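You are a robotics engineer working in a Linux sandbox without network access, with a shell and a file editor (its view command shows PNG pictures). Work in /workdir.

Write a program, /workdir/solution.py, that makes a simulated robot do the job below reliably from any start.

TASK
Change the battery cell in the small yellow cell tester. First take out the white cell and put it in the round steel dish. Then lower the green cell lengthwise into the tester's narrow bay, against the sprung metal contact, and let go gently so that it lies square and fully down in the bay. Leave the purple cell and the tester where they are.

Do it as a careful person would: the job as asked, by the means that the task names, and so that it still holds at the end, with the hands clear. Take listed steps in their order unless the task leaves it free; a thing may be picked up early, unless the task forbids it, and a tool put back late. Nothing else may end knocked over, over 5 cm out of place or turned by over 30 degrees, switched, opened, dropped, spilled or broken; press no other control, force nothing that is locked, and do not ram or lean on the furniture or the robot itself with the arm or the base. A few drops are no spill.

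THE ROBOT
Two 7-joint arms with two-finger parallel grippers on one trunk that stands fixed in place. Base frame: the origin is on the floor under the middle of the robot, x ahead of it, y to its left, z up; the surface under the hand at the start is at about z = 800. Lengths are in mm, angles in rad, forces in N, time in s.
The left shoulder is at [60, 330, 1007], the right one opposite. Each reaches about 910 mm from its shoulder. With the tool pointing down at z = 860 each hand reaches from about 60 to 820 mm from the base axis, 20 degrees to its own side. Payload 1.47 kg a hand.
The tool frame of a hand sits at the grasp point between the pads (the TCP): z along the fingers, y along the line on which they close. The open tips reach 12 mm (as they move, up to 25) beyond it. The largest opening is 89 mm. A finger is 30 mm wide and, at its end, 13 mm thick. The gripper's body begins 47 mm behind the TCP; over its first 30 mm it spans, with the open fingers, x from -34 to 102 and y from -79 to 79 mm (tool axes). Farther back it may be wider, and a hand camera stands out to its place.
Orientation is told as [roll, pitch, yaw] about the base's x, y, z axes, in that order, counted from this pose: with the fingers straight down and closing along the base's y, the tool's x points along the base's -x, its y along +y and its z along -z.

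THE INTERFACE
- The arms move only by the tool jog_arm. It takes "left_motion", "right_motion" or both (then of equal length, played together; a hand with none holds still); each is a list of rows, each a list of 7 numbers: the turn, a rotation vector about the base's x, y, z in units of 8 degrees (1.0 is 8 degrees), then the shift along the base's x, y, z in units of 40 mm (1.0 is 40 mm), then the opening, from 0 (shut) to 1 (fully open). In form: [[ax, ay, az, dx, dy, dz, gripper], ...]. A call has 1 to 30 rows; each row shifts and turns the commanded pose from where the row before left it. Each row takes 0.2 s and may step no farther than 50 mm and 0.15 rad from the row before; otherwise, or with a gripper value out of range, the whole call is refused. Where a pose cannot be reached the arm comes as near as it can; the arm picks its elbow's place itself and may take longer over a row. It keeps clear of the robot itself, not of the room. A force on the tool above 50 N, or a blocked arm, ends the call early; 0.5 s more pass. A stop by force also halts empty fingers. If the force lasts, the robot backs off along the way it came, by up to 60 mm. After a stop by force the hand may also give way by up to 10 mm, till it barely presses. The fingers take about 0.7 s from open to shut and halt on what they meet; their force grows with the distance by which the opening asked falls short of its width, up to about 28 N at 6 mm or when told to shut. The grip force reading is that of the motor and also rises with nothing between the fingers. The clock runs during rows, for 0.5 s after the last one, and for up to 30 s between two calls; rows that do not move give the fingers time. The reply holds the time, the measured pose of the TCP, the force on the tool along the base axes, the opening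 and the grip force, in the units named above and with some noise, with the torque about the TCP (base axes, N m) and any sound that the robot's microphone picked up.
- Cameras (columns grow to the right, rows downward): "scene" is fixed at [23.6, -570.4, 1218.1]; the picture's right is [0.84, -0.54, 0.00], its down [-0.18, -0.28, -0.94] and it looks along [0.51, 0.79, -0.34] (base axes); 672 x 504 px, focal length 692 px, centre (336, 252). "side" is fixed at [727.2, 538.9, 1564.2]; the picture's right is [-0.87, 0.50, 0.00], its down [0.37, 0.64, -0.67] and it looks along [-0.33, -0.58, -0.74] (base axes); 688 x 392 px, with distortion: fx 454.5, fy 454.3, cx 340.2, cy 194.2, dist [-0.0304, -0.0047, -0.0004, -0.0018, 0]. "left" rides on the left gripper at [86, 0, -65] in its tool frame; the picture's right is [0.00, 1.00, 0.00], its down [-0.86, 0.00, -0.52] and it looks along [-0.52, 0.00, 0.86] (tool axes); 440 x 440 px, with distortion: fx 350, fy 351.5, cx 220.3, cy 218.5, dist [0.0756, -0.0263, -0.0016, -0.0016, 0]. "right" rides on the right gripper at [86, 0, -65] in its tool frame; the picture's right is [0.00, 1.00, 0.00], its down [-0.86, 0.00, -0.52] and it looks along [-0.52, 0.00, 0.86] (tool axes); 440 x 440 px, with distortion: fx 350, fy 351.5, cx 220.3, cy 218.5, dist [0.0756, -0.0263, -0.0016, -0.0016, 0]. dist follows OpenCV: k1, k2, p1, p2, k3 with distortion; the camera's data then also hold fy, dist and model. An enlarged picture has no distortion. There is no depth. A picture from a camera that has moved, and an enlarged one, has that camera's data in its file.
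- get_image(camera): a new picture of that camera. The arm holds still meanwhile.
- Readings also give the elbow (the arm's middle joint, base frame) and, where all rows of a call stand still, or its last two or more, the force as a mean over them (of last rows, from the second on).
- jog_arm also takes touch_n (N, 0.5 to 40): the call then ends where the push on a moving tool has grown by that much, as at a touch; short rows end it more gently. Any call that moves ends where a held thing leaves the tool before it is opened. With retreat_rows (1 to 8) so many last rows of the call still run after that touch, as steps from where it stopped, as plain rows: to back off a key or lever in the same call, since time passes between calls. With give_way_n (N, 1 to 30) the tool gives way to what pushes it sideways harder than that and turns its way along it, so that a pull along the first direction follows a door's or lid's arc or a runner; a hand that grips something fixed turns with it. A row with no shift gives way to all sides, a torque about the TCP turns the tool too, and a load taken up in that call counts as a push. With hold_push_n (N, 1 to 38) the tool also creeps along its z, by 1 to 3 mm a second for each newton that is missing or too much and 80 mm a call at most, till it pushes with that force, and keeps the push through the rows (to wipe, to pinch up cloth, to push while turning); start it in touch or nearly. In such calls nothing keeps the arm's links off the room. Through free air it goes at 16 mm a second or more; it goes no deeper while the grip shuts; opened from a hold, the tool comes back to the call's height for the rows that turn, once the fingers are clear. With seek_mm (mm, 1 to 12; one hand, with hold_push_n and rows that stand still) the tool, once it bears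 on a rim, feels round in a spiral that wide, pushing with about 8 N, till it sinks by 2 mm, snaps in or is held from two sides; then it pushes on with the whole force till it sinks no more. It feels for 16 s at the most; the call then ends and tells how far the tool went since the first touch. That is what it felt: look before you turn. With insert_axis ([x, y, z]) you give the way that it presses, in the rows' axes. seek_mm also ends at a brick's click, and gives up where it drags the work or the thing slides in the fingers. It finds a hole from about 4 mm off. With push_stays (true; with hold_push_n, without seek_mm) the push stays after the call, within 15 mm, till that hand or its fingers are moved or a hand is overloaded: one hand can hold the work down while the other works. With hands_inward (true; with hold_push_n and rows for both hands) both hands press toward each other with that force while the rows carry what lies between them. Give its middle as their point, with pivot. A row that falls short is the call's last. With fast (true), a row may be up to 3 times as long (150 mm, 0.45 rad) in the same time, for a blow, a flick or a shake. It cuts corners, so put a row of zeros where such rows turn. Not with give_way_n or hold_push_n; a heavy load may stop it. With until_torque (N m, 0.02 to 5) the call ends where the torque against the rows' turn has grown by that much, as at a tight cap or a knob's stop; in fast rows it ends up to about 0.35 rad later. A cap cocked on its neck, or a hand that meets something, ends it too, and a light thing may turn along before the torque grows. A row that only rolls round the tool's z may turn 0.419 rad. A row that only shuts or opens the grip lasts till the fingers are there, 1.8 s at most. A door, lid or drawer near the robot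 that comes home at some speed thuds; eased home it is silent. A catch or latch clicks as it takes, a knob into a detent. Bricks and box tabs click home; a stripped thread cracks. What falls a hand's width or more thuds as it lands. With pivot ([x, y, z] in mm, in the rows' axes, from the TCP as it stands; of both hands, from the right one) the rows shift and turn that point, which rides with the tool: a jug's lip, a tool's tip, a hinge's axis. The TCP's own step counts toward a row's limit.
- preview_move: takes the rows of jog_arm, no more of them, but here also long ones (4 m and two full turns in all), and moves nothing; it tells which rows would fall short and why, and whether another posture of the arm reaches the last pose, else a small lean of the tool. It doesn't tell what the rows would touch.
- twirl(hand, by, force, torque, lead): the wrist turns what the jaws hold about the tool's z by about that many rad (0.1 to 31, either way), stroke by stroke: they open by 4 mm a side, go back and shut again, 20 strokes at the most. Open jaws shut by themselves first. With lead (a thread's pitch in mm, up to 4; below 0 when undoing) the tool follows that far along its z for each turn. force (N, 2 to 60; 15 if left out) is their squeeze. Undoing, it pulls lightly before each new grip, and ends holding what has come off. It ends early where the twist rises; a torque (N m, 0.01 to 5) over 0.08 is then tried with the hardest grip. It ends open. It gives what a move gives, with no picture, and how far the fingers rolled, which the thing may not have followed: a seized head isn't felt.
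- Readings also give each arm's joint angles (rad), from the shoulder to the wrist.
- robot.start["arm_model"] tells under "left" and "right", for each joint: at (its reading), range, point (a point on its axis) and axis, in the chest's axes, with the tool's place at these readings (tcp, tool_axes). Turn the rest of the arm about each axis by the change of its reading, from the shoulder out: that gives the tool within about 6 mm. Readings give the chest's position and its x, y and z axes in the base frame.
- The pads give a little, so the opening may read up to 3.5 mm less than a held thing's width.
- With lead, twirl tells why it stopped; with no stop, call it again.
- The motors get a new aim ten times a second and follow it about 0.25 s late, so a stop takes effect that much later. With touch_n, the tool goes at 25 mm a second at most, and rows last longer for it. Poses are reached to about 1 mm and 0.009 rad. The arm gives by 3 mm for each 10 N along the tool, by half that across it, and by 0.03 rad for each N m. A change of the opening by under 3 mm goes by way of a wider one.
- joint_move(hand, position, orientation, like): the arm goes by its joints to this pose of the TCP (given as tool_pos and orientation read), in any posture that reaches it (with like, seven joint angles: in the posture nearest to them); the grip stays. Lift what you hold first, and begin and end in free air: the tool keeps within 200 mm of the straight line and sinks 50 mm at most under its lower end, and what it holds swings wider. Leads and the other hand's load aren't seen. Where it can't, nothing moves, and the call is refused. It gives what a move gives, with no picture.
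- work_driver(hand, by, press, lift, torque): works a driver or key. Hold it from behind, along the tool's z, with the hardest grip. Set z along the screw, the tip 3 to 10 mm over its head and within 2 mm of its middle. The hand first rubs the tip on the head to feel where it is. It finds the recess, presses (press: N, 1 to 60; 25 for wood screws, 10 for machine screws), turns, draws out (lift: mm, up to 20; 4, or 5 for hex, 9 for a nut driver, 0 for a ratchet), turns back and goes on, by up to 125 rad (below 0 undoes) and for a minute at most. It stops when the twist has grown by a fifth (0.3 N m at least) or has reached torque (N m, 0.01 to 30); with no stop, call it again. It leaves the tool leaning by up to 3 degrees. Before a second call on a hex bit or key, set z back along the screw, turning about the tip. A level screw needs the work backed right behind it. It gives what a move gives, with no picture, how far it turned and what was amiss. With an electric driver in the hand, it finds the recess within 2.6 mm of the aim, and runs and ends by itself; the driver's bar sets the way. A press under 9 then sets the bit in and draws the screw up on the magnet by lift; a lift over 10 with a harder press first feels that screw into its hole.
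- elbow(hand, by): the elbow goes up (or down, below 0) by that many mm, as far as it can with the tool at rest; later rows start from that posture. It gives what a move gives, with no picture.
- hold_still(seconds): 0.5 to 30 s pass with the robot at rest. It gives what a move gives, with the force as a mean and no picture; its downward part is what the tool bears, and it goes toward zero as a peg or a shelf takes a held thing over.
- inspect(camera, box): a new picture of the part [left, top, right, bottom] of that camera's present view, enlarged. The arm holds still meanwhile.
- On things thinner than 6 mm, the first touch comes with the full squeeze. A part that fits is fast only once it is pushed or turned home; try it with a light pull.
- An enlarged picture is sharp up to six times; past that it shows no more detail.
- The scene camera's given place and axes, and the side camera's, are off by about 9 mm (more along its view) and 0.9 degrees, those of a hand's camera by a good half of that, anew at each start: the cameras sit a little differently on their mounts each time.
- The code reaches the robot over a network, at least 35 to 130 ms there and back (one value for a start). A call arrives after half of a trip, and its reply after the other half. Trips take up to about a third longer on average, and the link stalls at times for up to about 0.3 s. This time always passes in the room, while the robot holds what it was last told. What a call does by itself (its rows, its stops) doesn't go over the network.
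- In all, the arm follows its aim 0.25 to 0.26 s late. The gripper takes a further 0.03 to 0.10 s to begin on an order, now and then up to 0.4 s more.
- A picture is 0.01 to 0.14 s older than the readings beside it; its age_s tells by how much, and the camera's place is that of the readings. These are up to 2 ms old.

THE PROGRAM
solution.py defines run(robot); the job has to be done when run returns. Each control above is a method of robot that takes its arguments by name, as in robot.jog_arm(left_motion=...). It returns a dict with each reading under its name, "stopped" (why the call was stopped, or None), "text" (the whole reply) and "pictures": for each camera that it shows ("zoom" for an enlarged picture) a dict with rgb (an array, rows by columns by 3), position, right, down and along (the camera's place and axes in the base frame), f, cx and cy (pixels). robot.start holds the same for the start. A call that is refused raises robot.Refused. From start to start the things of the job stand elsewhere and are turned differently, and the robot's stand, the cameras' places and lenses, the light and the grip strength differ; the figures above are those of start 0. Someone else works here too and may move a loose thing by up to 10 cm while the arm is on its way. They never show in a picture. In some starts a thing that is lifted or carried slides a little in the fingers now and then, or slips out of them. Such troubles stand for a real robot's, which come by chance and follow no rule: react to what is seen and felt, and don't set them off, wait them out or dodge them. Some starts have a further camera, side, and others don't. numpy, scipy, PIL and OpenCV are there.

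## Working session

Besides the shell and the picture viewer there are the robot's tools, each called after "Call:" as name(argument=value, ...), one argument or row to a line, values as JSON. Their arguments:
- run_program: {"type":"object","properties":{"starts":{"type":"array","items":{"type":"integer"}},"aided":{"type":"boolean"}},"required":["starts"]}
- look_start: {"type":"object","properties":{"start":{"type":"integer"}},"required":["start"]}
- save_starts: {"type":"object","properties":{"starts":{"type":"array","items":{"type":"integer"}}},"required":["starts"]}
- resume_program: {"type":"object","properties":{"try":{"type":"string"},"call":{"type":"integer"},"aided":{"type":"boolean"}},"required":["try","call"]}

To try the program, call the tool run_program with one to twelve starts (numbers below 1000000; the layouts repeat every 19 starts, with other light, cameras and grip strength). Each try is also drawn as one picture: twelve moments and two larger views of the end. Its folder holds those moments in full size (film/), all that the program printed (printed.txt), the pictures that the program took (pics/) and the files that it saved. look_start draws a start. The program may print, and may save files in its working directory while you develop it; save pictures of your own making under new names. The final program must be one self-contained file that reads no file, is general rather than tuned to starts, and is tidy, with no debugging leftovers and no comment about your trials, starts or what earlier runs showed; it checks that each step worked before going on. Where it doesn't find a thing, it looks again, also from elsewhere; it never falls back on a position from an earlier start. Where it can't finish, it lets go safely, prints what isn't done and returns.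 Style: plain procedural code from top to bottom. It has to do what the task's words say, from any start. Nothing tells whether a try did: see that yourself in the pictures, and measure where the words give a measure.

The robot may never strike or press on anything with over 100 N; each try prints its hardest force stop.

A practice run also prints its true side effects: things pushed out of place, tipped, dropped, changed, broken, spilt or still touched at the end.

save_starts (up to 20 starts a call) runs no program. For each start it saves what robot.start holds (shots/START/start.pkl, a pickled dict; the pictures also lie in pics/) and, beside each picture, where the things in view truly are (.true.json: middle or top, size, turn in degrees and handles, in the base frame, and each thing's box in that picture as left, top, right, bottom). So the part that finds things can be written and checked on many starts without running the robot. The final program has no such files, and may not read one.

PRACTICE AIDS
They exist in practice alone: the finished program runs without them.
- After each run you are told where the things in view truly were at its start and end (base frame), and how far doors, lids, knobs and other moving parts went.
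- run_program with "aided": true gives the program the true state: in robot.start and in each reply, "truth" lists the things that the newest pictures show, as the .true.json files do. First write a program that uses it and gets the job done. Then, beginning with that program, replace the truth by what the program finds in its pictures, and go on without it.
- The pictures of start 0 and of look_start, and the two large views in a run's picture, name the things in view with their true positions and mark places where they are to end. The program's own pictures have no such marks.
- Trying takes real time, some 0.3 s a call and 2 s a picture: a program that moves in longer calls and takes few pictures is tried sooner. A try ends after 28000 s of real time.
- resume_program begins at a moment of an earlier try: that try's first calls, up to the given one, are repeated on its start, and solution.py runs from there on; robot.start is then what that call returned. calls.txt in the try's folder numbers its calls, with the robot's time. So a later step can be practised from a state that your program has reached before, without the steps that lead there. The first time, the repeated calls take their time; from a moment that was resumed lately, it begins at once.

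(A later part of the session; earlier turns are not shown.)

```bash
cd /workdir && cat src/b_see.py
```

```text
# ---------------------------------------------------------------- reading pictures

def colours_at(view, points):
    """Red, green and blue that the picture shows at a grid of points."""
    pixels = project(view, points).astype(np.float32)
    return np.moveaxis(cv2.remap(view.rgb, pixels, None, cv2.INTER_LINEAR, borderMode=cv2.BORDER_REPLICATE), 2, 0)


def edge_offsets(image, pixels, normals, reach):
    """Along each outward normal: where the image falls most steeply, and how steeply."""
    steps = np.arange(-reach, reach + 0.1, 0.25)
    probes = pixels[:, None] + steps[:, None] * normals[:, None]
    values = map_coordinates(image, [probes[..., 1], probes[..., 0]], order=1, mode="nearest")
    fall = -np.gradient(values, 0.25, axis=1)
    strength = fall.max(axis=1)
    near = np.abs(steps - steps[fall.argmax(axis=1), None]) < 2.5
    weights = np.clip(fall - 0.4 * strength[:, None], 0, None) * near + 1e-9
    return weights @ steps / weights.sum(axis=1), strength


def morph(image, operation, pixels):
    size = 2 * int(pixels / 2) + 1
    return cv2.morphologyEx(image.astype(np.uint8), operation, cv2.getStructuringElement(cv2.MORPH_ELLIPSE, (size, size)))


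def blobs(mask, least):
    """Pixel lists of the mask's connected parts, largest first."""
    _, labels, stats, _ = cv2.connectedComponentsWithStats(mask.astype(np.uint8), connectivity=4)
    order = 1 + np.argsort(-stats[1:, cv2.CC_STAT_AREA])
    return [np.argwhere(labels == k)[:, ::-1] for k in order if stats[k, cv2.CC_STAT_AREA] >= least]


def footprint(view, pixels, height):
    """Middle, length, width and direction of the rectangle that pixels cover on a level plane."""
    outline = on_plane(view, cv2.convexHull(pixels.astype(np.int32))[:, 0].astype(float), height)
    middle, (length, width), angle = cv2.minAreaRect(outline[:, :2].astype(np.float32))
    if length < width:
        length, width, angle = width, length, angle + 90
    return np.r_[middle, height], length, width, angle


def spot_case(bot, view):
    """Middle of the tester's yellow case, or None."""
    red, green, blue = np.moveaxis(view.rgb, 2, 0)
    yellow = (blue < 0.58 * green) & (green > 0.55 * red) & (green < 1.02 * red) & (blue < 0.5 * red) & (red > 60)
    for pixels in blobs(morph(morph(yellow, cv2.MORPH_OPEN, 3), cv2.MORPH_CLOSE, 7), 300):
        middle, length, width, _ = footprint(view, pixels, bot.bench + DECK)
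        if 55 < length < 140 and 30 < width < 120:
            return middle
    return None


def sharpen_corners(image, corners, reach):
    """Corners of a bright quadrangle from lines fitted to its edges, and how far the edges scatter."""
    lines, scatter = [], 0.0
    for start, end in zip(np.roll(corners, 1, axis=0), corners):
        normal = np.array([end[1] - start[1], start[0] - end[0]]) / np.linalg.norm(end - start)
        normal *= np.sign(normal @ (start - corners.mean(axis=0)))
        pixels = np.linspace(start, end, 40)[4:-4]
        offsets, _ = edge_offsets(image, pixels, np.tile(normal, (len(pixels), 1)), reach)
        pixels = pixels + offsets[:, None] * normal
        dx, dy, x, y = cv2.fitLine(pixels.astype(np.float32), cv2.DIST_WELSCH, 0.5, 0.01, 0.01).ravel()
        lines.append([-dy, dx, dy * x - dx * y])
        scatter = max(scatter, np.percentile(np.abs((pixels - [x, y]) @ [-dy, dx]), 70))
    crossings = np.cross(lines, np.roll(lines, -1, axis=0))
    return crossings[:, :2] / crossings[:, 2:], scatter


def spot_display(bot, view):
    """The tester's display: its corner pixels, its colour and the tester pose that they give; or None."""
    case = spot_case(bot, view)
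    if case is None:
        return None
    height = bot.bench + DECK + DISPLAY_MIDDLE[2]
    red, green, blue = np.moveaxis(view.rgb, 2, 0)
    for level in (110, 150, 80, 190, 55):
        for pixels in blobs((green > 0.9 * red) & (blue > 0.62 * green) & (green > level), 500):
            middle, length, width, angle = footprint(view, pixels, height)
            if not (36 < length < 54 and 12.5 < width < 20 and 10 < np.linalg.norm(middle - case) < 42):
                continue
            turn = angle + (90 if heading(angle + 90) @ (case - middle) > 0 else -90)
            outline = DISPLAY_CORNERS * [width / DISPLAY_SIZE[0], length / DISPLAY_SIZE[1], 0]
            corners = project(view, from_tester(np.r_[middle, turn], outline))
            for reach in (4, 2.5):
                corners, scatter = sharpen_corners(green, corners, reach)
            if scatter < 0.35 and in_picture(corners).all():
                places = on_plane(view, corners, height)
                turn = bearing(places[1] + places[2] - places[0] - places[3]) - 90
                tester = np.r_[from_tester(np.r_[places.mean(axis=0), turn], -DISPLAY_MIDDLE), turn]
                colour = np.median(view.rgb[pixels[:, 1], pixels[:, 0]], axis=0)
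                return SimpleNamespace(view=view, corners=corners, colour=colour, tester=tester)
    return None


def spot_dish(bot, view):
    """Middle of the dish's floor, found as a grey disc with bench round its rim; or None."""
    middle = on_plane(view, view.centre, bot.bench + DISH_RIM)
    grid = level_grid(middle, int(0.9 * np.linalg.norm(view.origin - middle)), 1.0)
    red, _, blue = colours_at(view, grid) + 1
    grey = np.clip((blue / red - bot.bench_tint[1] - 0.07) / 0.05, -1, 1)
    grey *= in_picture(project(view, grid)) & (red > 45)
    radius = np.linalg.norm(level_grid(np.zeros(3), 85, 1.0), axis=2) - DISH_RADIUS
    inside, rim, outside = (
        cv2.filter2D(grey, -1, zone / zone.sum(), borderType=cv2.BORDER_CONSTANT)
        for zone in (radius < 0, np.abs(radius + 4) < 4, np.abs(radius - 6) < 4))
    best = np.unravel_index(np.argmax(inside + rim - 2 * outside), grey.shape)
    view.debug = inside[best], rim[best], outside[best]
    if min(inside[best], rim[best]) < 0.35 or outside[best] > -0.25:
        return None
    return np.r_[grid[best][:2], bot.bench + DISH_FLOOR]


def dish_holds_cell(view, dish):
    """Whether a cell's black print shows on the smooth floor of the dish."""
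    step = 0.4
    middle = dish + 12 * UP
    grid = level_grid(middle, 60, step)
    light = colours_at(view, grid).mean(axis=0)
    marks = morph(light, cv2.MORPH_BLACKHAT, 3 / step) > 0.15 * light + 6
    inside = np.linalg.norm(grid - middle, axis=2) < DISH_FLOOR_RADIUS - 5
    view.debug = (marks & inside).sum() * step ** 2, marks * inside
    return (marks & inside).sum() * step ** 2 > 8


def cell_outline(view, middle, axis, first, last):
    """Pixels on the outline of a cell's side between two stations, and their outward normals."""
    front = view.origin - middle
    front = front - (front @ axis) * axis
    limit = np.arccos(min(0.5, CELL_RADIUS / np.linalg.norm(front)))
    front = front / np.linalg.norm(front)
    arc = np.linspace(-0.75, 0.75, 15) * limit
    run = np.arange(first + 1.5, last - 1.0, 1.5)
    stations = np.r_[np.full(len(arc), first), np.full(len(arc), last), run, run]
    angles = np.r_[arc, arc, np.full(len(run), -limit), np.full(len(run), limit)]
    on_arc = np.arange(len(angles)) < 2 * len(arc)
    outline, onward, inward = project(view, cell_surface(
        middle, axis, front,
        np.array([stations, stations + 0.1 * ~on_arc, np.where(on_arc, (first + last) / 2, stations)]),
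        np.array([angles, angles + 0.01 * on_arc, angles * on_arc])))
    normals = (onward - outline)[:, ::-1] * [1, -1] / np.linalg.norm(onward - outline, axis=1, keepdims=True)
    return outline, normals * np.sign((normals * (outline - inward)).sum(axis=1, keepdims=True))


def fit_cell(views, kind, middle, axis, slack, reaches=(3.0, 1.5, 0.8)):
    """Fit a cell to its edges in the views; slack is how far its height may differ from the guess."""
    side = np.cross(UP, axis)
    swing = np.array([side, np.cross(axis, side)]) / np.linalg.norm(side)
    parts = [(view, view.rgb @ np.float32(colour), first, last) for view in views for colour, first, last in kind.parts]
    scale = views[0].f / np.linalg.norm(views[0].origin - middle)

    def pose(x):
        turned = axis + x[3:] @ swing / CELL_HALF
        return middle + x[:3], turned / np.linalg.norm(turned)

    def misses(x, edges, normals, clear):
        pixels = np.vstack([cell_outline(view, *pose(x), first, last)[0] for view, _, first, last in parts])
        return np.r_[((pixels - edges) * normals).sum(axis=1)[clear] / scale, 0.3 * x[[2, 4]] / slack]

    x = np.zeros(5)
    for reach in reaches:
        found = []
        for view, image, first, last in parts:
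            pixels, normals = cell_outline(view, *pose(x), first, last)
            offsets, strength = edge_offsets(image, pixels, normals, max(3.0, reach * scale))
            found.append((pixels + offsets[:, None] * normals, normals, (strength > 4) & in_picture(pixels)))
        edges, normals, clear = map(np.concatenate, zip(*found))
        fit = least_squares(misses, x, args=(edges, normals, clear), loss="soft_l1", f_scale=reach / 10, max_nfev=12)
        x = fit.x
    cell = SimpleNamespace(match=(np.abs(fit.fun[:-2]) < 0.2 + 0.6 / scale).sum() / len(clear))
    cell.middle, cell.axis = pose(x)
    return cell


def is_green(red, green, blue):
    return (green - red > 0.12 * (green + red) + 4) & (green > 1.12 * blue)


def resting_height(bot, place):
    """Height of the axis of a cell that lies level at this place."""
    if (np.abs(to_tester(bot.tester, place) - CASE_MIDDLE)[:2] < CASE_HALF).all():
        return bot.bench + DECK + CELL_RADIUS
    if np.linalg.norm((place - bot.dish)[:2]) < DISH_FLOOR_RADIUS:
        return bot.bench + DISH_FLOOR + CELL_RADIUS
    return bot.bench + CELL_RADIUS


def label_masks(view, kind):
    red, green, blue = np.moveaxis(view.rgb, 2, 0)
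    if kind is GREEN:
        return [is_green(red, green, blue)]
    pale = (blue > 0.86 * red) & (blue < 1.15 * red) & (np.abs(green - red) < 0.045 * red + 1)
    return [pale & (green > level) for level in (75, 120, 170)]


def spot_cells(bot, view, kind, near):
    """Rough middles and axes of the patches that could be this cell's label, nearest first."""
    _, first, last = kind.parts[0]
    on_deck = bot.bench + DECK + CELL_RADIUS
    scale = view.f / np.linalg.norm(view.origin - on_plane(view, view.centre, on_deck))
    guesses = []
    for mask in label_masks(view, kind):
        for pixels in blobs(morph(morph(mask, cv2.MORPH_CLOSE, 4 * scale), cv2.MORPH_OPEN, 4.5 * scale), 90 * scale ** 2):
            height = resting_height(bot, footprint(view, pixels, on_deck)[0])
            middle, length, width, angle = footprint(view, pixels, height)
            axis = heading(angle)
            overhang = CELL_RADIUS * (middle - view.origin) @ axis / (view.origin[2] - height)
            if not (0.6 < length / (last - first + abs(overhang)) < 1.35 and 8 < width < 26):
                continue
            display = to_tester(bot.tester, footprint(view, pixels, bot.bench + DECK)[0]) - DISPLAY_MIDDLE
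            if kind is WHITE and np.hypot(*display[:2]) < 4:
                continue
            middle = middle - axis * overhang / 2
            if kind is GREEN and silver_at(view, middle, -axis) > silver_at(view, middle, axis):
                axis = -axis
            middle = middle - axis * (first + last) / 2
            if all(np.linalg.norm(middle - other) > 10 for other, _ in guesses):
                guesses.append((middle, axis))
    return sorted(guesses, key=lambda guess: np.linalg.norm(guess[0] - near))


def silver_at(view, label_middle, way):
    """How much the picture looks like a green cell's silver + band just beyond this end of its label."""
    stations, angles = np.meshgrid(np.linspace(21, 26.5, 6), np.linspace(-0.9, 0.9, 9))
    red, _, blue = colours_at(view, cell_surface(label_middle, way, UP, stations, angles))
    return np.percentile(blue - 0.6 * red, 65)


def label_ends(view, depth):
    """Stations at which the label of a held green cell seems to end, were its axis at this depth; or None."""
    stations, angles = np.meshgrid(np.arange(-42, 30, 0.1), np.linspace(-0.45, 0.45, 9))
    surface = cell_surface(view.place + depth * view.axes[:, 2], view.axes[:, 0], -view.axes[:, 2], stations, angles)
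    red, green, blue = colours_at(view, surface)
    label = np.flatnonzero(is_green(red, green, blue).mean(axis=0) > 0.5)
    if len(label) < 100 or label[0] < 15 or label[-1] > stations.shape[1] - 16:
        return None
    rise = np.gradient((green - red).mean(axis=0))
    ends = []
    for index, sign in ((label[0], 1), (label[-1], -1)):
        near = slice(index - 12, index + 13)
        weights = np.clip(sign * rise[near] - 0.4 * (sign * rise[near]).max(), 1e-9, None)
        ends.append(weights @ stations[0, near] / weights.sum())
    return np.array(ends)


def clutter(bot, view, middle, half):
    """Points of the bench round a place that the view doesn't show bare."""
    grid = level_grid(np.r_[middle[:2], bot.bench], half, 1.5)
    red, green, blue = colours_at(view, grid) + 1
    tint = np.array([green / red, blue / red]) - bot.bench_tint[:, None, None]
    taken = (np.abs(tint[0]) > 0.08) | (np.abs(tint[1]) > 0.13) | (red < 0.25 * np.median(red))
    taken = morph(taken, cv2.MORPH_OPEN, 3).astype(bool) | ~in_picture(project(view, grid))
    return grid[taken | (np.linalg.norm((grid - bot.dish)[..., :2], axis=2) < DISH_RADIUS + 14)]
```

```bash
cd /workdir && cat dev/p_motion.py && cat dev/collect.py && cat dev/off.py
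```

```text
from types import SimpleNamespace

import cv2
import numpy as np
from scipy.ndimage import map_coordinates
from scipy.optimize import least_squares
from scipy.spatial.transform import Rotation

# Hand: tool axes at zero orientation, nominal camera mount, fingertips.
TOOL_AT_ZERO = np.diag([-1.0, 1.0, -1.0])
CAMERA_PLACE = np.array([86.5, 0.0, -65.5])
CAMERA_AXES = np.array([[0, 1, 0], [-0.856, 0, -0.517], [-0.517, 0, 0.856]])
FULL_OPENING = 89.0
TIP = 25.3
UP = np.array([0.0, 0.0, 1.0])


def tool_axes(yaw, tilt=0.0):
    """Tool axes (columns) for a yaw and a tilt in degrees; a tilt below 0 lowers the camera's side."""
    return Rotation.from_euler("yz", [tilt, yaw], degrees=True).as_matrix() @ TOOL_AT_ZERO


def tool_pose(bot):
    turn = Rotation.from_euler("xyz", bot.reading["left_orientation"]).as_matrix()
    return np.array(bot.reading["left_tool_pos"], float), turn @ TOOL_AT_ZERO


def follow(bot, waypoints, step=30.0, opening=None, rest=2, **options):
    """Take the left hand through (place, yaw, tilt) waypoints; True if nothing stopped it."""
    if opening is not None:
        bot.opening = opening
    grip = bot.opening / FULL_OPENING
    poses = [(bot.place, bot.yaw, bot.tilt)]
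    for place, yaw, tilt in waypoints:
        p0, yaw0, tilt0 = poses[-1]
        place = np.array(place, float)
        turn = np.hypot(yaw - yaw0, tilt - tilt0)
        count = int(max(1, np.ceil(np.linalg.norm(place - p0) / step), np.ceil(turn / 7.5)))
        for k in np.arange(1, count + 1) / count:
            poses.append((p0 + k * (place - p0), yaw0 + k * (yaw - yaw0), tilt0 + k * (tilt - tilt0)))
    poses = poses[1:] + poses[-1:] * rest
    for first in range(0, len(poses), 30):
        rows = []
        start_axes = bot.axes
        for place, yaw, tilt in poses[first:first + 30]:
            axes = tool_axes(yaw, tilt)
            turn = Rotation.from_matrix(axes @ bot.axes.T).as_rotvec(degrees=True)
            rows.append(np.r_[turn / 8, (place - bot.place) / 40, grip].round(6).tolist())
            bot.place, bot.axes, bot.yaw, bot.tilt = place, axes, yaw, tilt
        bot.reading = bot.robot.jog_arm(left_motion=rows, **options)
        place, axes = tool_pose(bot)
        if bot.reading["stopped"] or np.linalg.norm(place - bot.place) > 6:
            bot.place = place
            if np.abs(bot.axes - start_axes).max() > 0.02:
                _, bot.tilt, yaw = Rotation.from_matrix(axes @ TOOL_AT_ZERO).as_euler("xyz", degrees=True)
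                bot.yaw += (yaw - bot.yaw + 180) % 360 - 180
                bot.axes = axes
            return False
    if rest and np.linalg.norm(bot.reading["left_ft_force"]) < 1.5:
        bot.place = bot.place + 0.3 * (place - bot.place)
        miss = Rotation.from_matrix(axes @ bot.axes.T).as_rotvec()
        bot.axes = Rotation.from_rotvec(0.2 * miss).as_matrix() @ bot.axes
    return True


def move(bot, place, yaw=None, tilt=0.0, **options):
    return follow(bot, [(place, bot.yaw if yaw is None else yaw, tilt)], **options)


def set_opening(bot, opening):
    move(bot, bot.place, tilt=bot.tilt, opening=opening, rest=3)


def trim(bot, place, across, height):
    """Nudge the hand, which moves in steps of about 1 mm, until it reads this close to a place."""
    for _ in range(8):
        miss = place - tool_pose(bot)[0]
        if np.hypot(*miss[:2]) <= across and abs(miss[2]) <= height:
            return
        move(bot, bot.place + 0.5 * miss, tilt=bot.tilt, rest=0)


def view_place(target, yaw, tilt, distance, raised=0.0):
    """TCP place from which the camera sees a point at that distance, `raised` above the picture's middle."""
    ray = np.array([0.0, -raised, 1.0]) @ CAMERA_AXES
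    return target - tool_axes(yaw, tilt) @ (CAMERA_PLACE + distance * ray / np.linalg.norm(ray))
import pickle
def project(c,P):
    d=np.atleast_2d(P)-c['position']; return np.stack([c['f']*(d@c['right'])/(d@c['along'])+c['cx'],c['f']*(d@c['down'])/(d@c['along'])+c['cy']],1)
def run(robot):
    r=robot.start
    bot=SimpleNamespace(robot=robot,reading=r,yaw=0.,tilt=0.,opening=89.)
    bot.place,bot.axes=tool_pose(bot)
    log=[]; TR={}
    def upd(q):
        for t in q.get('truth',[]): TR[t['name']]=t
    upd(r)
    def cen(n): return np.array(TR[n].get('centre',TR[n].get('top')))
    def shot(tag,box=None,at=None,half=None):
        if at is not None:
            p,R=tool_pose(bot); d=CAMERA_AXES@(R.T@(at-p)-CAMERA_PLACE); u=220+350*d[:2]/d[2]; h=min(219,350*half/d[2]); u=np.clip(u,h,440-h)
            box=[int(u[0]-h),int(u[1]-h),int(u[0]-h)+int(2*h),int(u[1]-h)+int(2*h)]
        q=robot.inspect(camera='left',box=box or [0,0,440,440])
        upd(q); log.append(dict(tag=tag,pic=list(q['pictures'].values())[0],pose=tool_pose(bot),truth={t['name']:t for t in q['truth']},width=bot.reading['left_gripper_width']))
    def inhand(tag,n):
        shot(tag,[110,180,330,400]); p,R=tool_pose(bot)
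        rel=R.T@(cen(n)-p)
        if np.abs(rel-[0,0,22.5]).max()>1.3 or tag=='green_set': print(tag,'rel',np.round(rel,1).tolist(),'w',bot.reading['left_gripper_width'],'t',bot.reading['time_s'],(bot.reading['stopped'] or '')[:150])
        return bot.reading['left_gripper_width']>8
    d=(np.array([330,-380,1100])-r['right_tool_pos'])/12/40
    robot.jog_arm(right_motion=[[0,0,0,*d,1]]*12)
    p=view_place(np.array([540,50,800]),10,12,380)
    bot.reading=robot.joint_move(hand='left',position=p.tolist(),orientation=[0,np.radians(12),np.radians(10)],like=[0.6,0.2,-0.1,1.5,0.0,1.6,-2.4])
    bot.place,bot.axes=tool_pose(bot); bot.yaw=10; bot.tilt=12
    shot('survey',[0,0,440,440])
    T=cen('tester bay')+[-9,-1.5,2]
    for v in [(10,0,280),(10,-12,170),(140,-8,170),(90,25,170),(90,0,160)]:
        if not move(bot,view_place(T,*v),v[0],v[1]): print('short',v,bot.reading['stopped']); return
        shot('cal',at=T,half=62)
    def pick(n,tag):
        for k in range(4):
            c=cen(n)+[0,0,.1]; yaw=(TR[n]['yaw']+180+15)%360-15
            move(bot,np.r_[bot.place[:2],max(900,bot.place[2])],opening=30.)
            move(bot,view_place(c,yaw,0,165),yaw); shot(tag+'_above',at=c,half=62)
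            if np.linalg.norm(cen(n)-c)>5: print('MOVED before',n,c,cen(n)); continue
            g=c+[0,0,TIP-2.8]
            move(bot,g+[0,0,25],step=15); shot(tag+'_hover',[90,100,350,360])
            if np.linalg.norm(cen(n)-c)>5: print('MOVED hover',n,c,cen(n)); continue
            ok=move(bot,g+[0,0,.5],step=4,touch_n=2.5); trim(bot,g,1,.4)
            shot(tag+'_down',[110,180,330,400])
            if np.linalg.norm(cen(n)-c)>5: print('MOVED down',n,c,cen(n)); continue
            set_opening(bot,0.)
            if not ok: print('touch',tag,round(tool_pose(bot)[0][2]-c[2],1))
            if not inhand(tag+'_shut',n): continue
            move(bot,np.r_[g[:2],885],step=10)
            if inhand(tag+'_lifted',n): return True
            robot.hold_still(seconds=2); shot('lost')
    W,G='white battery cell','green battery cell'
    for k in range(3):
        if np.linalg.norm((cen(W)-cen('dish'))[:2])<60: break
        pick(W,'white'); D=cen('dish')
        move(bot,view_place(D,90,0,250),90,step=20); shot('dish_held')
        if not inhand('white_carried',W): robot.hold_still(seconds=2); shot('lost'); print('LOST',cen(W)); continue
        if np.linalg.norm(cen('dish')-D)>5: print('MOVED dish',D,cen('dish'))
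        D=cen('dish'); move(bot,D+[0,0,75],step=15); shot('dish_low')
        if np.linalg.norm(cen('dish')-D)>5: print('MOVED dish low',D,cen('dish')); D=cen('dish'); move(bot,D+[0,0,75],step=15)
        move(bot,D+[0,0,22],step=4,touch_n=2); inhand('white_set',W)
        set_opening(bot,30.); move(bot,D+[0,0,75],step=15); move(bot,view_place(D,90,0,230)); shot('dish_done')
    for k in range(3):
        pick(G,'green'); B=cen('tester bay'); B[1]=round((B[1]-21.5)/50)*50+21.5 if abs((B[1]-21.5+25)%50-25)<1.1 else B[1]
        move(bot,B+[0,15,75],90,step=20)
        shot('tester_held',at=B+[-9,0,0],half=62)
        if not inhand('green_carried',G): robot.hold_still(seconds=2); shot('lost'); print('LOST',cen(G)); continue
        p,R=tool_pose(bot); a,_,b=R.T@(cen(G)-p)
        if abs(a)<1.2 and abs(b-22.5)<1.2: a,b=0,22.5
        def at(gap,h,th): return (B+[.2,-27.2+gap,h]-tool_axes(90,-th)@[a+25.2,0,b],90,-th)
        follow(bot,[at(3.5,25,18)],step=10); inhand('green_tilted',G)
        ok=follow(bot,[at(3.5,10,18),at(0.3,10,18)],step=3,touch_n=4)
        ok2=follow(bot,[at(0,10,16),at(-.4,9.8,14),at(-.8,9.5,12),at(-.8,9.3,10),at(-.6,9.1,8),at(0,9,6),at(.4,8.8,4),at(.6,8.6,2),at(.6,8.5,0)],step=3,touch_n=6)
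        ok3=follow(bot,[at(.6,2,0)],step=.7,touch_n=3); print(ok,ok2,ok3,'z',tool_pose(bot)[0][2],end=' ')
        inhand('green_set',G)
        set_opening(bot,22.); move(bot,bot.place+[0,0,40],step=8)
        move(bot,view_place(B,90,0,160),opening=89.); shot('check1',at=B+[-9,0,0],half=62)
        move(bot,view_place(B,10,-12,170),10,-12); shot('check2',at=B+[-9,0,0],half=62)
        if abs(cen(G)[2]-823)<1 and np.linalg.norm(cen(G)-B)<10: break
    print('END',cen(W)-cen('dish'),cen(G)-cen('tester bay'),TR[G]['yaw'],cen('tester bay'))
    pickle.dump(log,open('log.pkl','wb'))
import pickle,glob,sys,time
exec(open('/workdir/src/a_head.py').read()); exec(open('/workdir/src/b_see.py').read())
np.set_printoptions(precision=2,suppress=True,linewidth=220)
def mk(e,bot):
    c=e['pic']; p,R=e['pose']
    rgb=cv2.GaussianBlur(np.minimum(c['rgb'].astype(np.float32)/bot.white,255/bot.white.max()).astype(np.float32),(0,0),0.8)
    return mounted(SimpleNamespace(rgb=rgb,f=c['f'],centre=np.array([c['cx'],c['cy']]),place=p,axes=R),bot.mount)
def logs(pat='0*'):
    for f in sorted(glob.glob(f'/workdir/runs/{pat}/log.pkl')):
        if '008_start6' not in f: yield f.split('/')[-2],pickle.load(open(f,'rb'))
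def calib(L):
    bot=SimpleNamespace(white=np.ones(3),mount=np.zeros(6),bench=800.)
    ok=[d for d in (spot_display(bot,mk(e,bot)) for e in L if e['tag']=='cal') if d]
    s=least_squares(lambda x: np.concatenate([(project(mounted(d.view,x[:6]),from_tester(x[6:],DISPLAY_MIDDLE+DISPLAY_CORNERS))-d.corners).ravel() for d in ok]),np.r_[np.zeros(6),ok[0].tester],x_scale='jac')
    bot.mount,bot.tester=s.x[:6],s.x[6:]; bot.bench=s.x[8]-DECK; bot.n=len(ok)
    bot.white=np.median([d.colour/d.colour[0] for d in ok],0)/DISPLAY_COLOUR
    c=mk(L[0],bot).rgb.reshape(-1,3)+1; bot.bench_tint=np.median(c[:,1:]/c[:,:1],0)
    bot.dish=np.array([e['truth']['dish']['top'] for e in L if 'dish' in e['truth']][0])
    return bot
def tile(ims,cols,size,name='/workdir/pics/t.png'):
    out=[]
    for t,im in ims:
        if im.ndim==2: im=np.dstack([im]*3)
        im=cv2.resize(np.ascontiguousarray(np.clip(im[...,::-1],0,255)).astype(np.uint8),(size,size),interpolation=cv2.INTER_AREA)
        cv2.putText(im,t,(3,13),0,.45,(0,0,255),1,cv2.LINE_AA); out.append(im)
    while len(out)%cols: out.append(np.zeros_like(out[0]))
    cv2.imwrite(name,np.vstack([np.hstack(out[i:i+cols]) for i in range(0,len(out),cols)]))
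def draw(v,kind,c):
    im=np.ascontiguousarray(np.clip(v.rgb,0,255).astype(np.uint8))
    if c is not None:
      for _,a,b in kind.parts:
        for p in cell_outline(v,c.middle,c.axis,a,b)[0]: cv2.circle(im,tuple(np.round(p*16).astype(int)),16,(255,0,255),-1,cv2.LINE_AA,4)
    return im
```

```bash
cd /workdir && cat dev/show.py dev/showtag.py dev/kin.py; ls runs/010_start6 runs/010_start6/pics | head -60; ls shots | head -30; cat shots/0/pics/000_left.true.json 2>/dev/null | head -80
```

```text
import sys,pickle,cv2,numpy as np
def tile(ims,cols,size):
    out=[]
    for t,im in ims:
        im=cv2.resize(np.ascontiguousarray(im[...,::-1]),(size,size),interpolation=cv2.INTER_AREA if im.shape[0]>size else cv2.INTER_CUBIC)
        cv2.putText(im,t,(3,13),0,.45,(0,0,255),1,cv2.LINE_AA); out.append(im)
    while len(out)%cols: out.append(np.zeros_like(out[0]))
    return np.vstack([np.hstack(out[i:i+cols]) for i in range(0,len(out),cols)])
if __name__=='__main__':
    L=pickle.load(open(f'runs/{sys.argv[1]}/log.pkl','rb'))
    a,b,cols,size=map(int,sys.argv[2:6])
    cv2.imwrite('pics/t.png',tile([(f'{i} '+e['tag'],e['pic']['rgb']) for i,e in list(enumerate(L))[a:b]],cols,size))
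import sys,pickle,cv2,glob,numpy as np
sys.path.insert(0,'/workdir/dev')
from show import tile
runs=sys.argv[1].split(','); tags=sys.argv[2].split(','); cols,size=int(sys.argv[3]),int(sys.argv[4])
fs=[f for r in runs for f in sorted(glob.glob(f'runs/{r}/log.pkl'))]
Ls=[(f.split('/')[1],pickle.load(open(f,'rb'))) for f in fs]
ims=[]
for t in tags:
    for n,L in Ls:
        e=[e for e in L if e['tag']==t]
        ims.append((n[9:]+' '+t,e[0]['pic']['rgb'] if e else np.zeros((440,440,3),np.uint8)))
cv2.imwrite('pics/t.png',tile(ims,cols,size))
import pickle,json,glob,numpy as np
from scipy.spatial.transform import Rotation as Ro
from scipy.optimize import least_squares
exec(open('/workdir/dev/p_motion.py').read())
s=pickle.load(open('/workdir/shots/18/start.pkl','rb')); M=s['arm_model']['left']
at=np.array(M['at']);pt=np.array(M['point']);ax=np.array(M['axis']);ax/=np.linalg.norm(ax,axis=1)[:,None];rg=np.array(M['range'])
def fk(q):
    R=np.eye(3);t=np.zeros(3)
    for i in range(7):
        Ri=Ro.from_rotvec(ax[i]*(q[i]-at[i])).as_matrix(); ti=pt[i]-Ri@pt[i]
        t=R@ti+t; R=R@Ri
    return R@M['tcp']+t+[0,0,1007],R@np.array(M['tool_axes']).T
def ik(p,R,q0=np.array([.4,.5,-.2,1.6,.1,1.1,-1.4])):
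    def res(q):
        a,b=fk(q); return np.r_[a-p,200*Ro.from_matrix(b@R.T).as_rotvec(),.3*(q[2]+.2)]
    r=least_squares(res,q0,bounds=(rg[:,0],rg[:,1])); return r.x,np.linalg.norm(r.fun[:6])
if __name__=='__main__':
    np.set_printoptions(precision=2,suppress=True,linewidth=200)
    print(fk([0.405, 0.51, -0.195, 1.613, 0.115, 1.025, -1.407])[0],fk([0.332, 1.194, -0.333, 0.37, 0.243, 1.714, -0.49])[0])
    print(np.diff(np.vstack([pt,M['tcp']]),axis=0), np.linalg.norm(np.diff(np.vstack([pt,M['tcp']]),axis=0),axis=1))
    for n in range(19):
        T={}
        for f in glob.glob(f'/workdir/shots/{n}/pics/*.true.json'):
            j=json.load(open(f)); j=j if isinstance(j,list) else j.get('things',j)
            for t in j: T[t['name']]=t
        c=np.array(T['tester bay']['top'])-[9,1.5,2]; D=np.array(T['dish']['top']); G=np.array(T['green battery cell']['centre'])
        out=[]
        for p,y,t in [(c+[29,1.5,85],90,0),(c+[29,1.5,31],90,0),(c+[9,-6,56],90,-18),(D+[0,0,75],90,0)]:
            q,e=ik(p,tool_axes(y,t)); out+=[q[3],e]
        print(n,c,D,G,np.array(out))
runs/010_start6:
calls.txt
film
film.png
log.pkl
pics
printed.txt
solution.py

runs/010_start6/pics:
000_left.json
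000_left.png
000_right.json
000_right.png
000_scene.json
000_scene.png
000_side.json
000_side.png
004_zoom.json
004_zoom.png
006_zoom.json
006_zoom.png
008_zoom.json
008_zoom.png
011_zoom.json
011_zoom.png
013_zoom.json
013_zoom.png
015_zoom.json
015_zoom.png
019_zoom.json
019_zoom.png
021_zoom.json
021_zoom.png
024_zoom.json
024_zoom.png
026_zoom.json
026_zoom.png
028_zoom.json
028_zoom.png
031_zoom.json
031_zoom.png
032_zoom.json
032_zoom.png
034_zoom.json
034_zoom.png
038_zoom.json
038_zoom.png
040_zoom.json
040_zoom.png
046_zoom.json
046_zoom.png
048_zoom.json
048_zoom.png
050_zoom.json
050_zoom.png
053_zoom.json
053_zoom.png
054_zoom.json
054_zoom.png
0
1
10
11
12
13
14
15
16
17
18
2
3
4
5
6
7
8
9
{"time_s": 0.0, "things": [{"name": "white battery cell", "centre": [689.0, 171.0, 823.0], "size": [50.0, 14.0, 14.0], "yaw": -90.0, "tilt": 0, "foot_top_z": [816.0, 830.0], "box": [99, 323, 139, 335]}, {"name": "dish", "top": [360.0, -51.0, 814.0], "size": [94.0, 94.0], "yaw": 128.0}, {"name": "green battery cell", "centre": [570.0, 121.0, 807.0], "size": [50.0, 14.0, 14.0], "yaw": -24.0, "tilt": 0, "foot_top_z": [800.0, 814.0], "box": [54, 229, 75, 268]}, {"name": "tester bay", "top": [669.0, 171.0, 816.0], "size": [53.0, 20.0], "yaw": -90.0}, {"name": "kitchen scale tare button", "centre": [514.0, 385.0, 819.0], "handles": [[514.0, 385.0, 821.0]], "moves": "slides", "axis": [0.0, 0.0, -1.0], "now": -0.0, "shut_open": [0.0, 2.0], "box": [284, 205, 300, 220]}, {"name": "steel parts dish", "centre": [360.0, -51.0, 821.0], "size": [150.0, 146.0, 42.0], "yaw": 128.0, "tilt": 0, "foot_top_z": [800.0, 842.0]}, {"name": "grey resin ball cup", "centre": [620.0, 270.0, 806.0], "size": [42.0, 41.0, 12.0], "yaw": -90.0, "tilt": 0, "foot_top_z": [800.0, 812.0], "box": [175, 265, 208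, 296]}, {"name": "kitchen scale", "centre": [600.0, 440.0, 809.0], "size": [170.0, 220.0, 18.0], "yaw": -90.0, "tilt": 0, "foot_top_z": [800.0, 818.0], "box": [256, 190, 425, 337]}, {"name": "sprung contact", "centre": [669.0, 195.0, 824.0], "moves": "slides", "axis": [0.0, 1.0, 0.0], "now": -0.0, "shut_open": [0.0, 5.0], "box": [132, 311, 141, 328]}, {"name": "cell tester key", "centre": [638.0, 142.0, 818.0], "handles": [[638.0, 142.0, 819.0]], "moves": "slides", "axis": [0.0, 0.0, -1.0], "now": -0.0, "shut_open": [0.0, 2.0], "box": [83, 292, 97, 304]}, {"name": "cell tester", "centre": [660.0, 170.0, 814.0], "size": [90.0, 75.0, 28.0], "yaw": -90.0, "tilt": 0, "foot_top_z": [800.0, 828.0], "box": [75, 280, 154, 329]}, {"name": "white resin ball cup", "centre": [700.0, 280.0, 806.0], "size": [36.0, 35.0, 12.0], "yaw": -90.0, "tilt": 0, "foot_top_z": [800.0, 812.0], "box": [188, 312, 215, 337]}, {"name": "lab beaker", "centre": [710.0, -95.0, 847.0], "size": [75.0, 71.0, 95.0], "yaw": -90.0, "tilt": 0, "foot_top_z": [800.0, 895.0]}, {"name": "purple battery cell", "centre": [659.0, 50.0, 807.0], "size": [50.0, 14.0, 14.0], "yaw": -90.0, "tilt": 9, "foot_top_z": [799.0, 815.0], "box": [1, 300, 17, 311]}, {"name": "curing time dial", "centre": [772.0, 315.0, 826.0], "handles": [[769.0, 315.0, 826.0]], "moves": "turns", "axis": [1.0, 0.0, 0.0], "pivot": [780.0, 315.0, 826.0], "now": 0.0, "shut_open": [0.0, 180.0], "box": [218, 360, 235, 382]}]}
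```

View /workdir/start0/pics/000_scene.png

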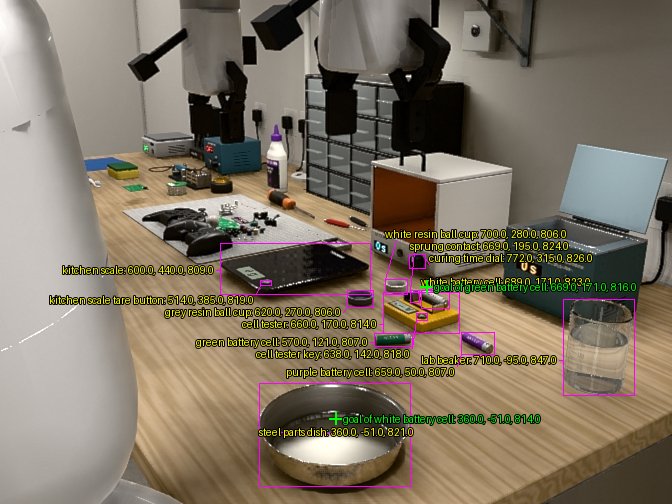

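```bash
cd /workdir && python dev/show.py 010_start7 0 35 7 250 && cat runs/010_start7/printed.txt && cat runs/010_start7/calls.txt | cut -c1-160 | tail -30
```

```text
white_lifted rel [-5.3, -2.7, 62.1] w 0.3 t 29.3 
True True False z 845.9 green_set rel [-0.2, 0.4, 22.9] w 13.9 t 82.4 stopped in row 5 (left hand): the force on the tool changed by as much as was asked; the commanded pose now lies on the row's line, as far along as th
END [1. 1. 7.] [ 0. -2.  7.] -90.0 [668. 172. 816.]
45 54.7 s jog_arm
46 56.5 s jog_arm
47 58.1 s jog_arm
48 58.2 s inspect
49 59.5 s jog_arm
50 62.2 s jog_arm
51 62.4 s inspect
52 63.8 s jog_arm
53 63.9 s inspect
54 66.3 s jog_arm
55 66.4 s inspect
56 68.2 s jog_arm
57 68.5 s inspect
58 70.7 s jog_arm
59 70.8 s inspect
60 73.4 s jog_arm
61 73.5 s inspect
62 73.7 s inspect
63 75.3 s jog_arm
64 75.4 s inspect
65 78.0 s jog_arm
66 80.8 s jog_arm
67 82.4 s jog_arm
68 82.5 s inspect
69 84.1 s jog_arm
70 86.2 s jog_arm
71 87.4 s jog_arm
72 87.5 s inspect
73 90.8 s jog_arm
74 90.9 s inspect
```

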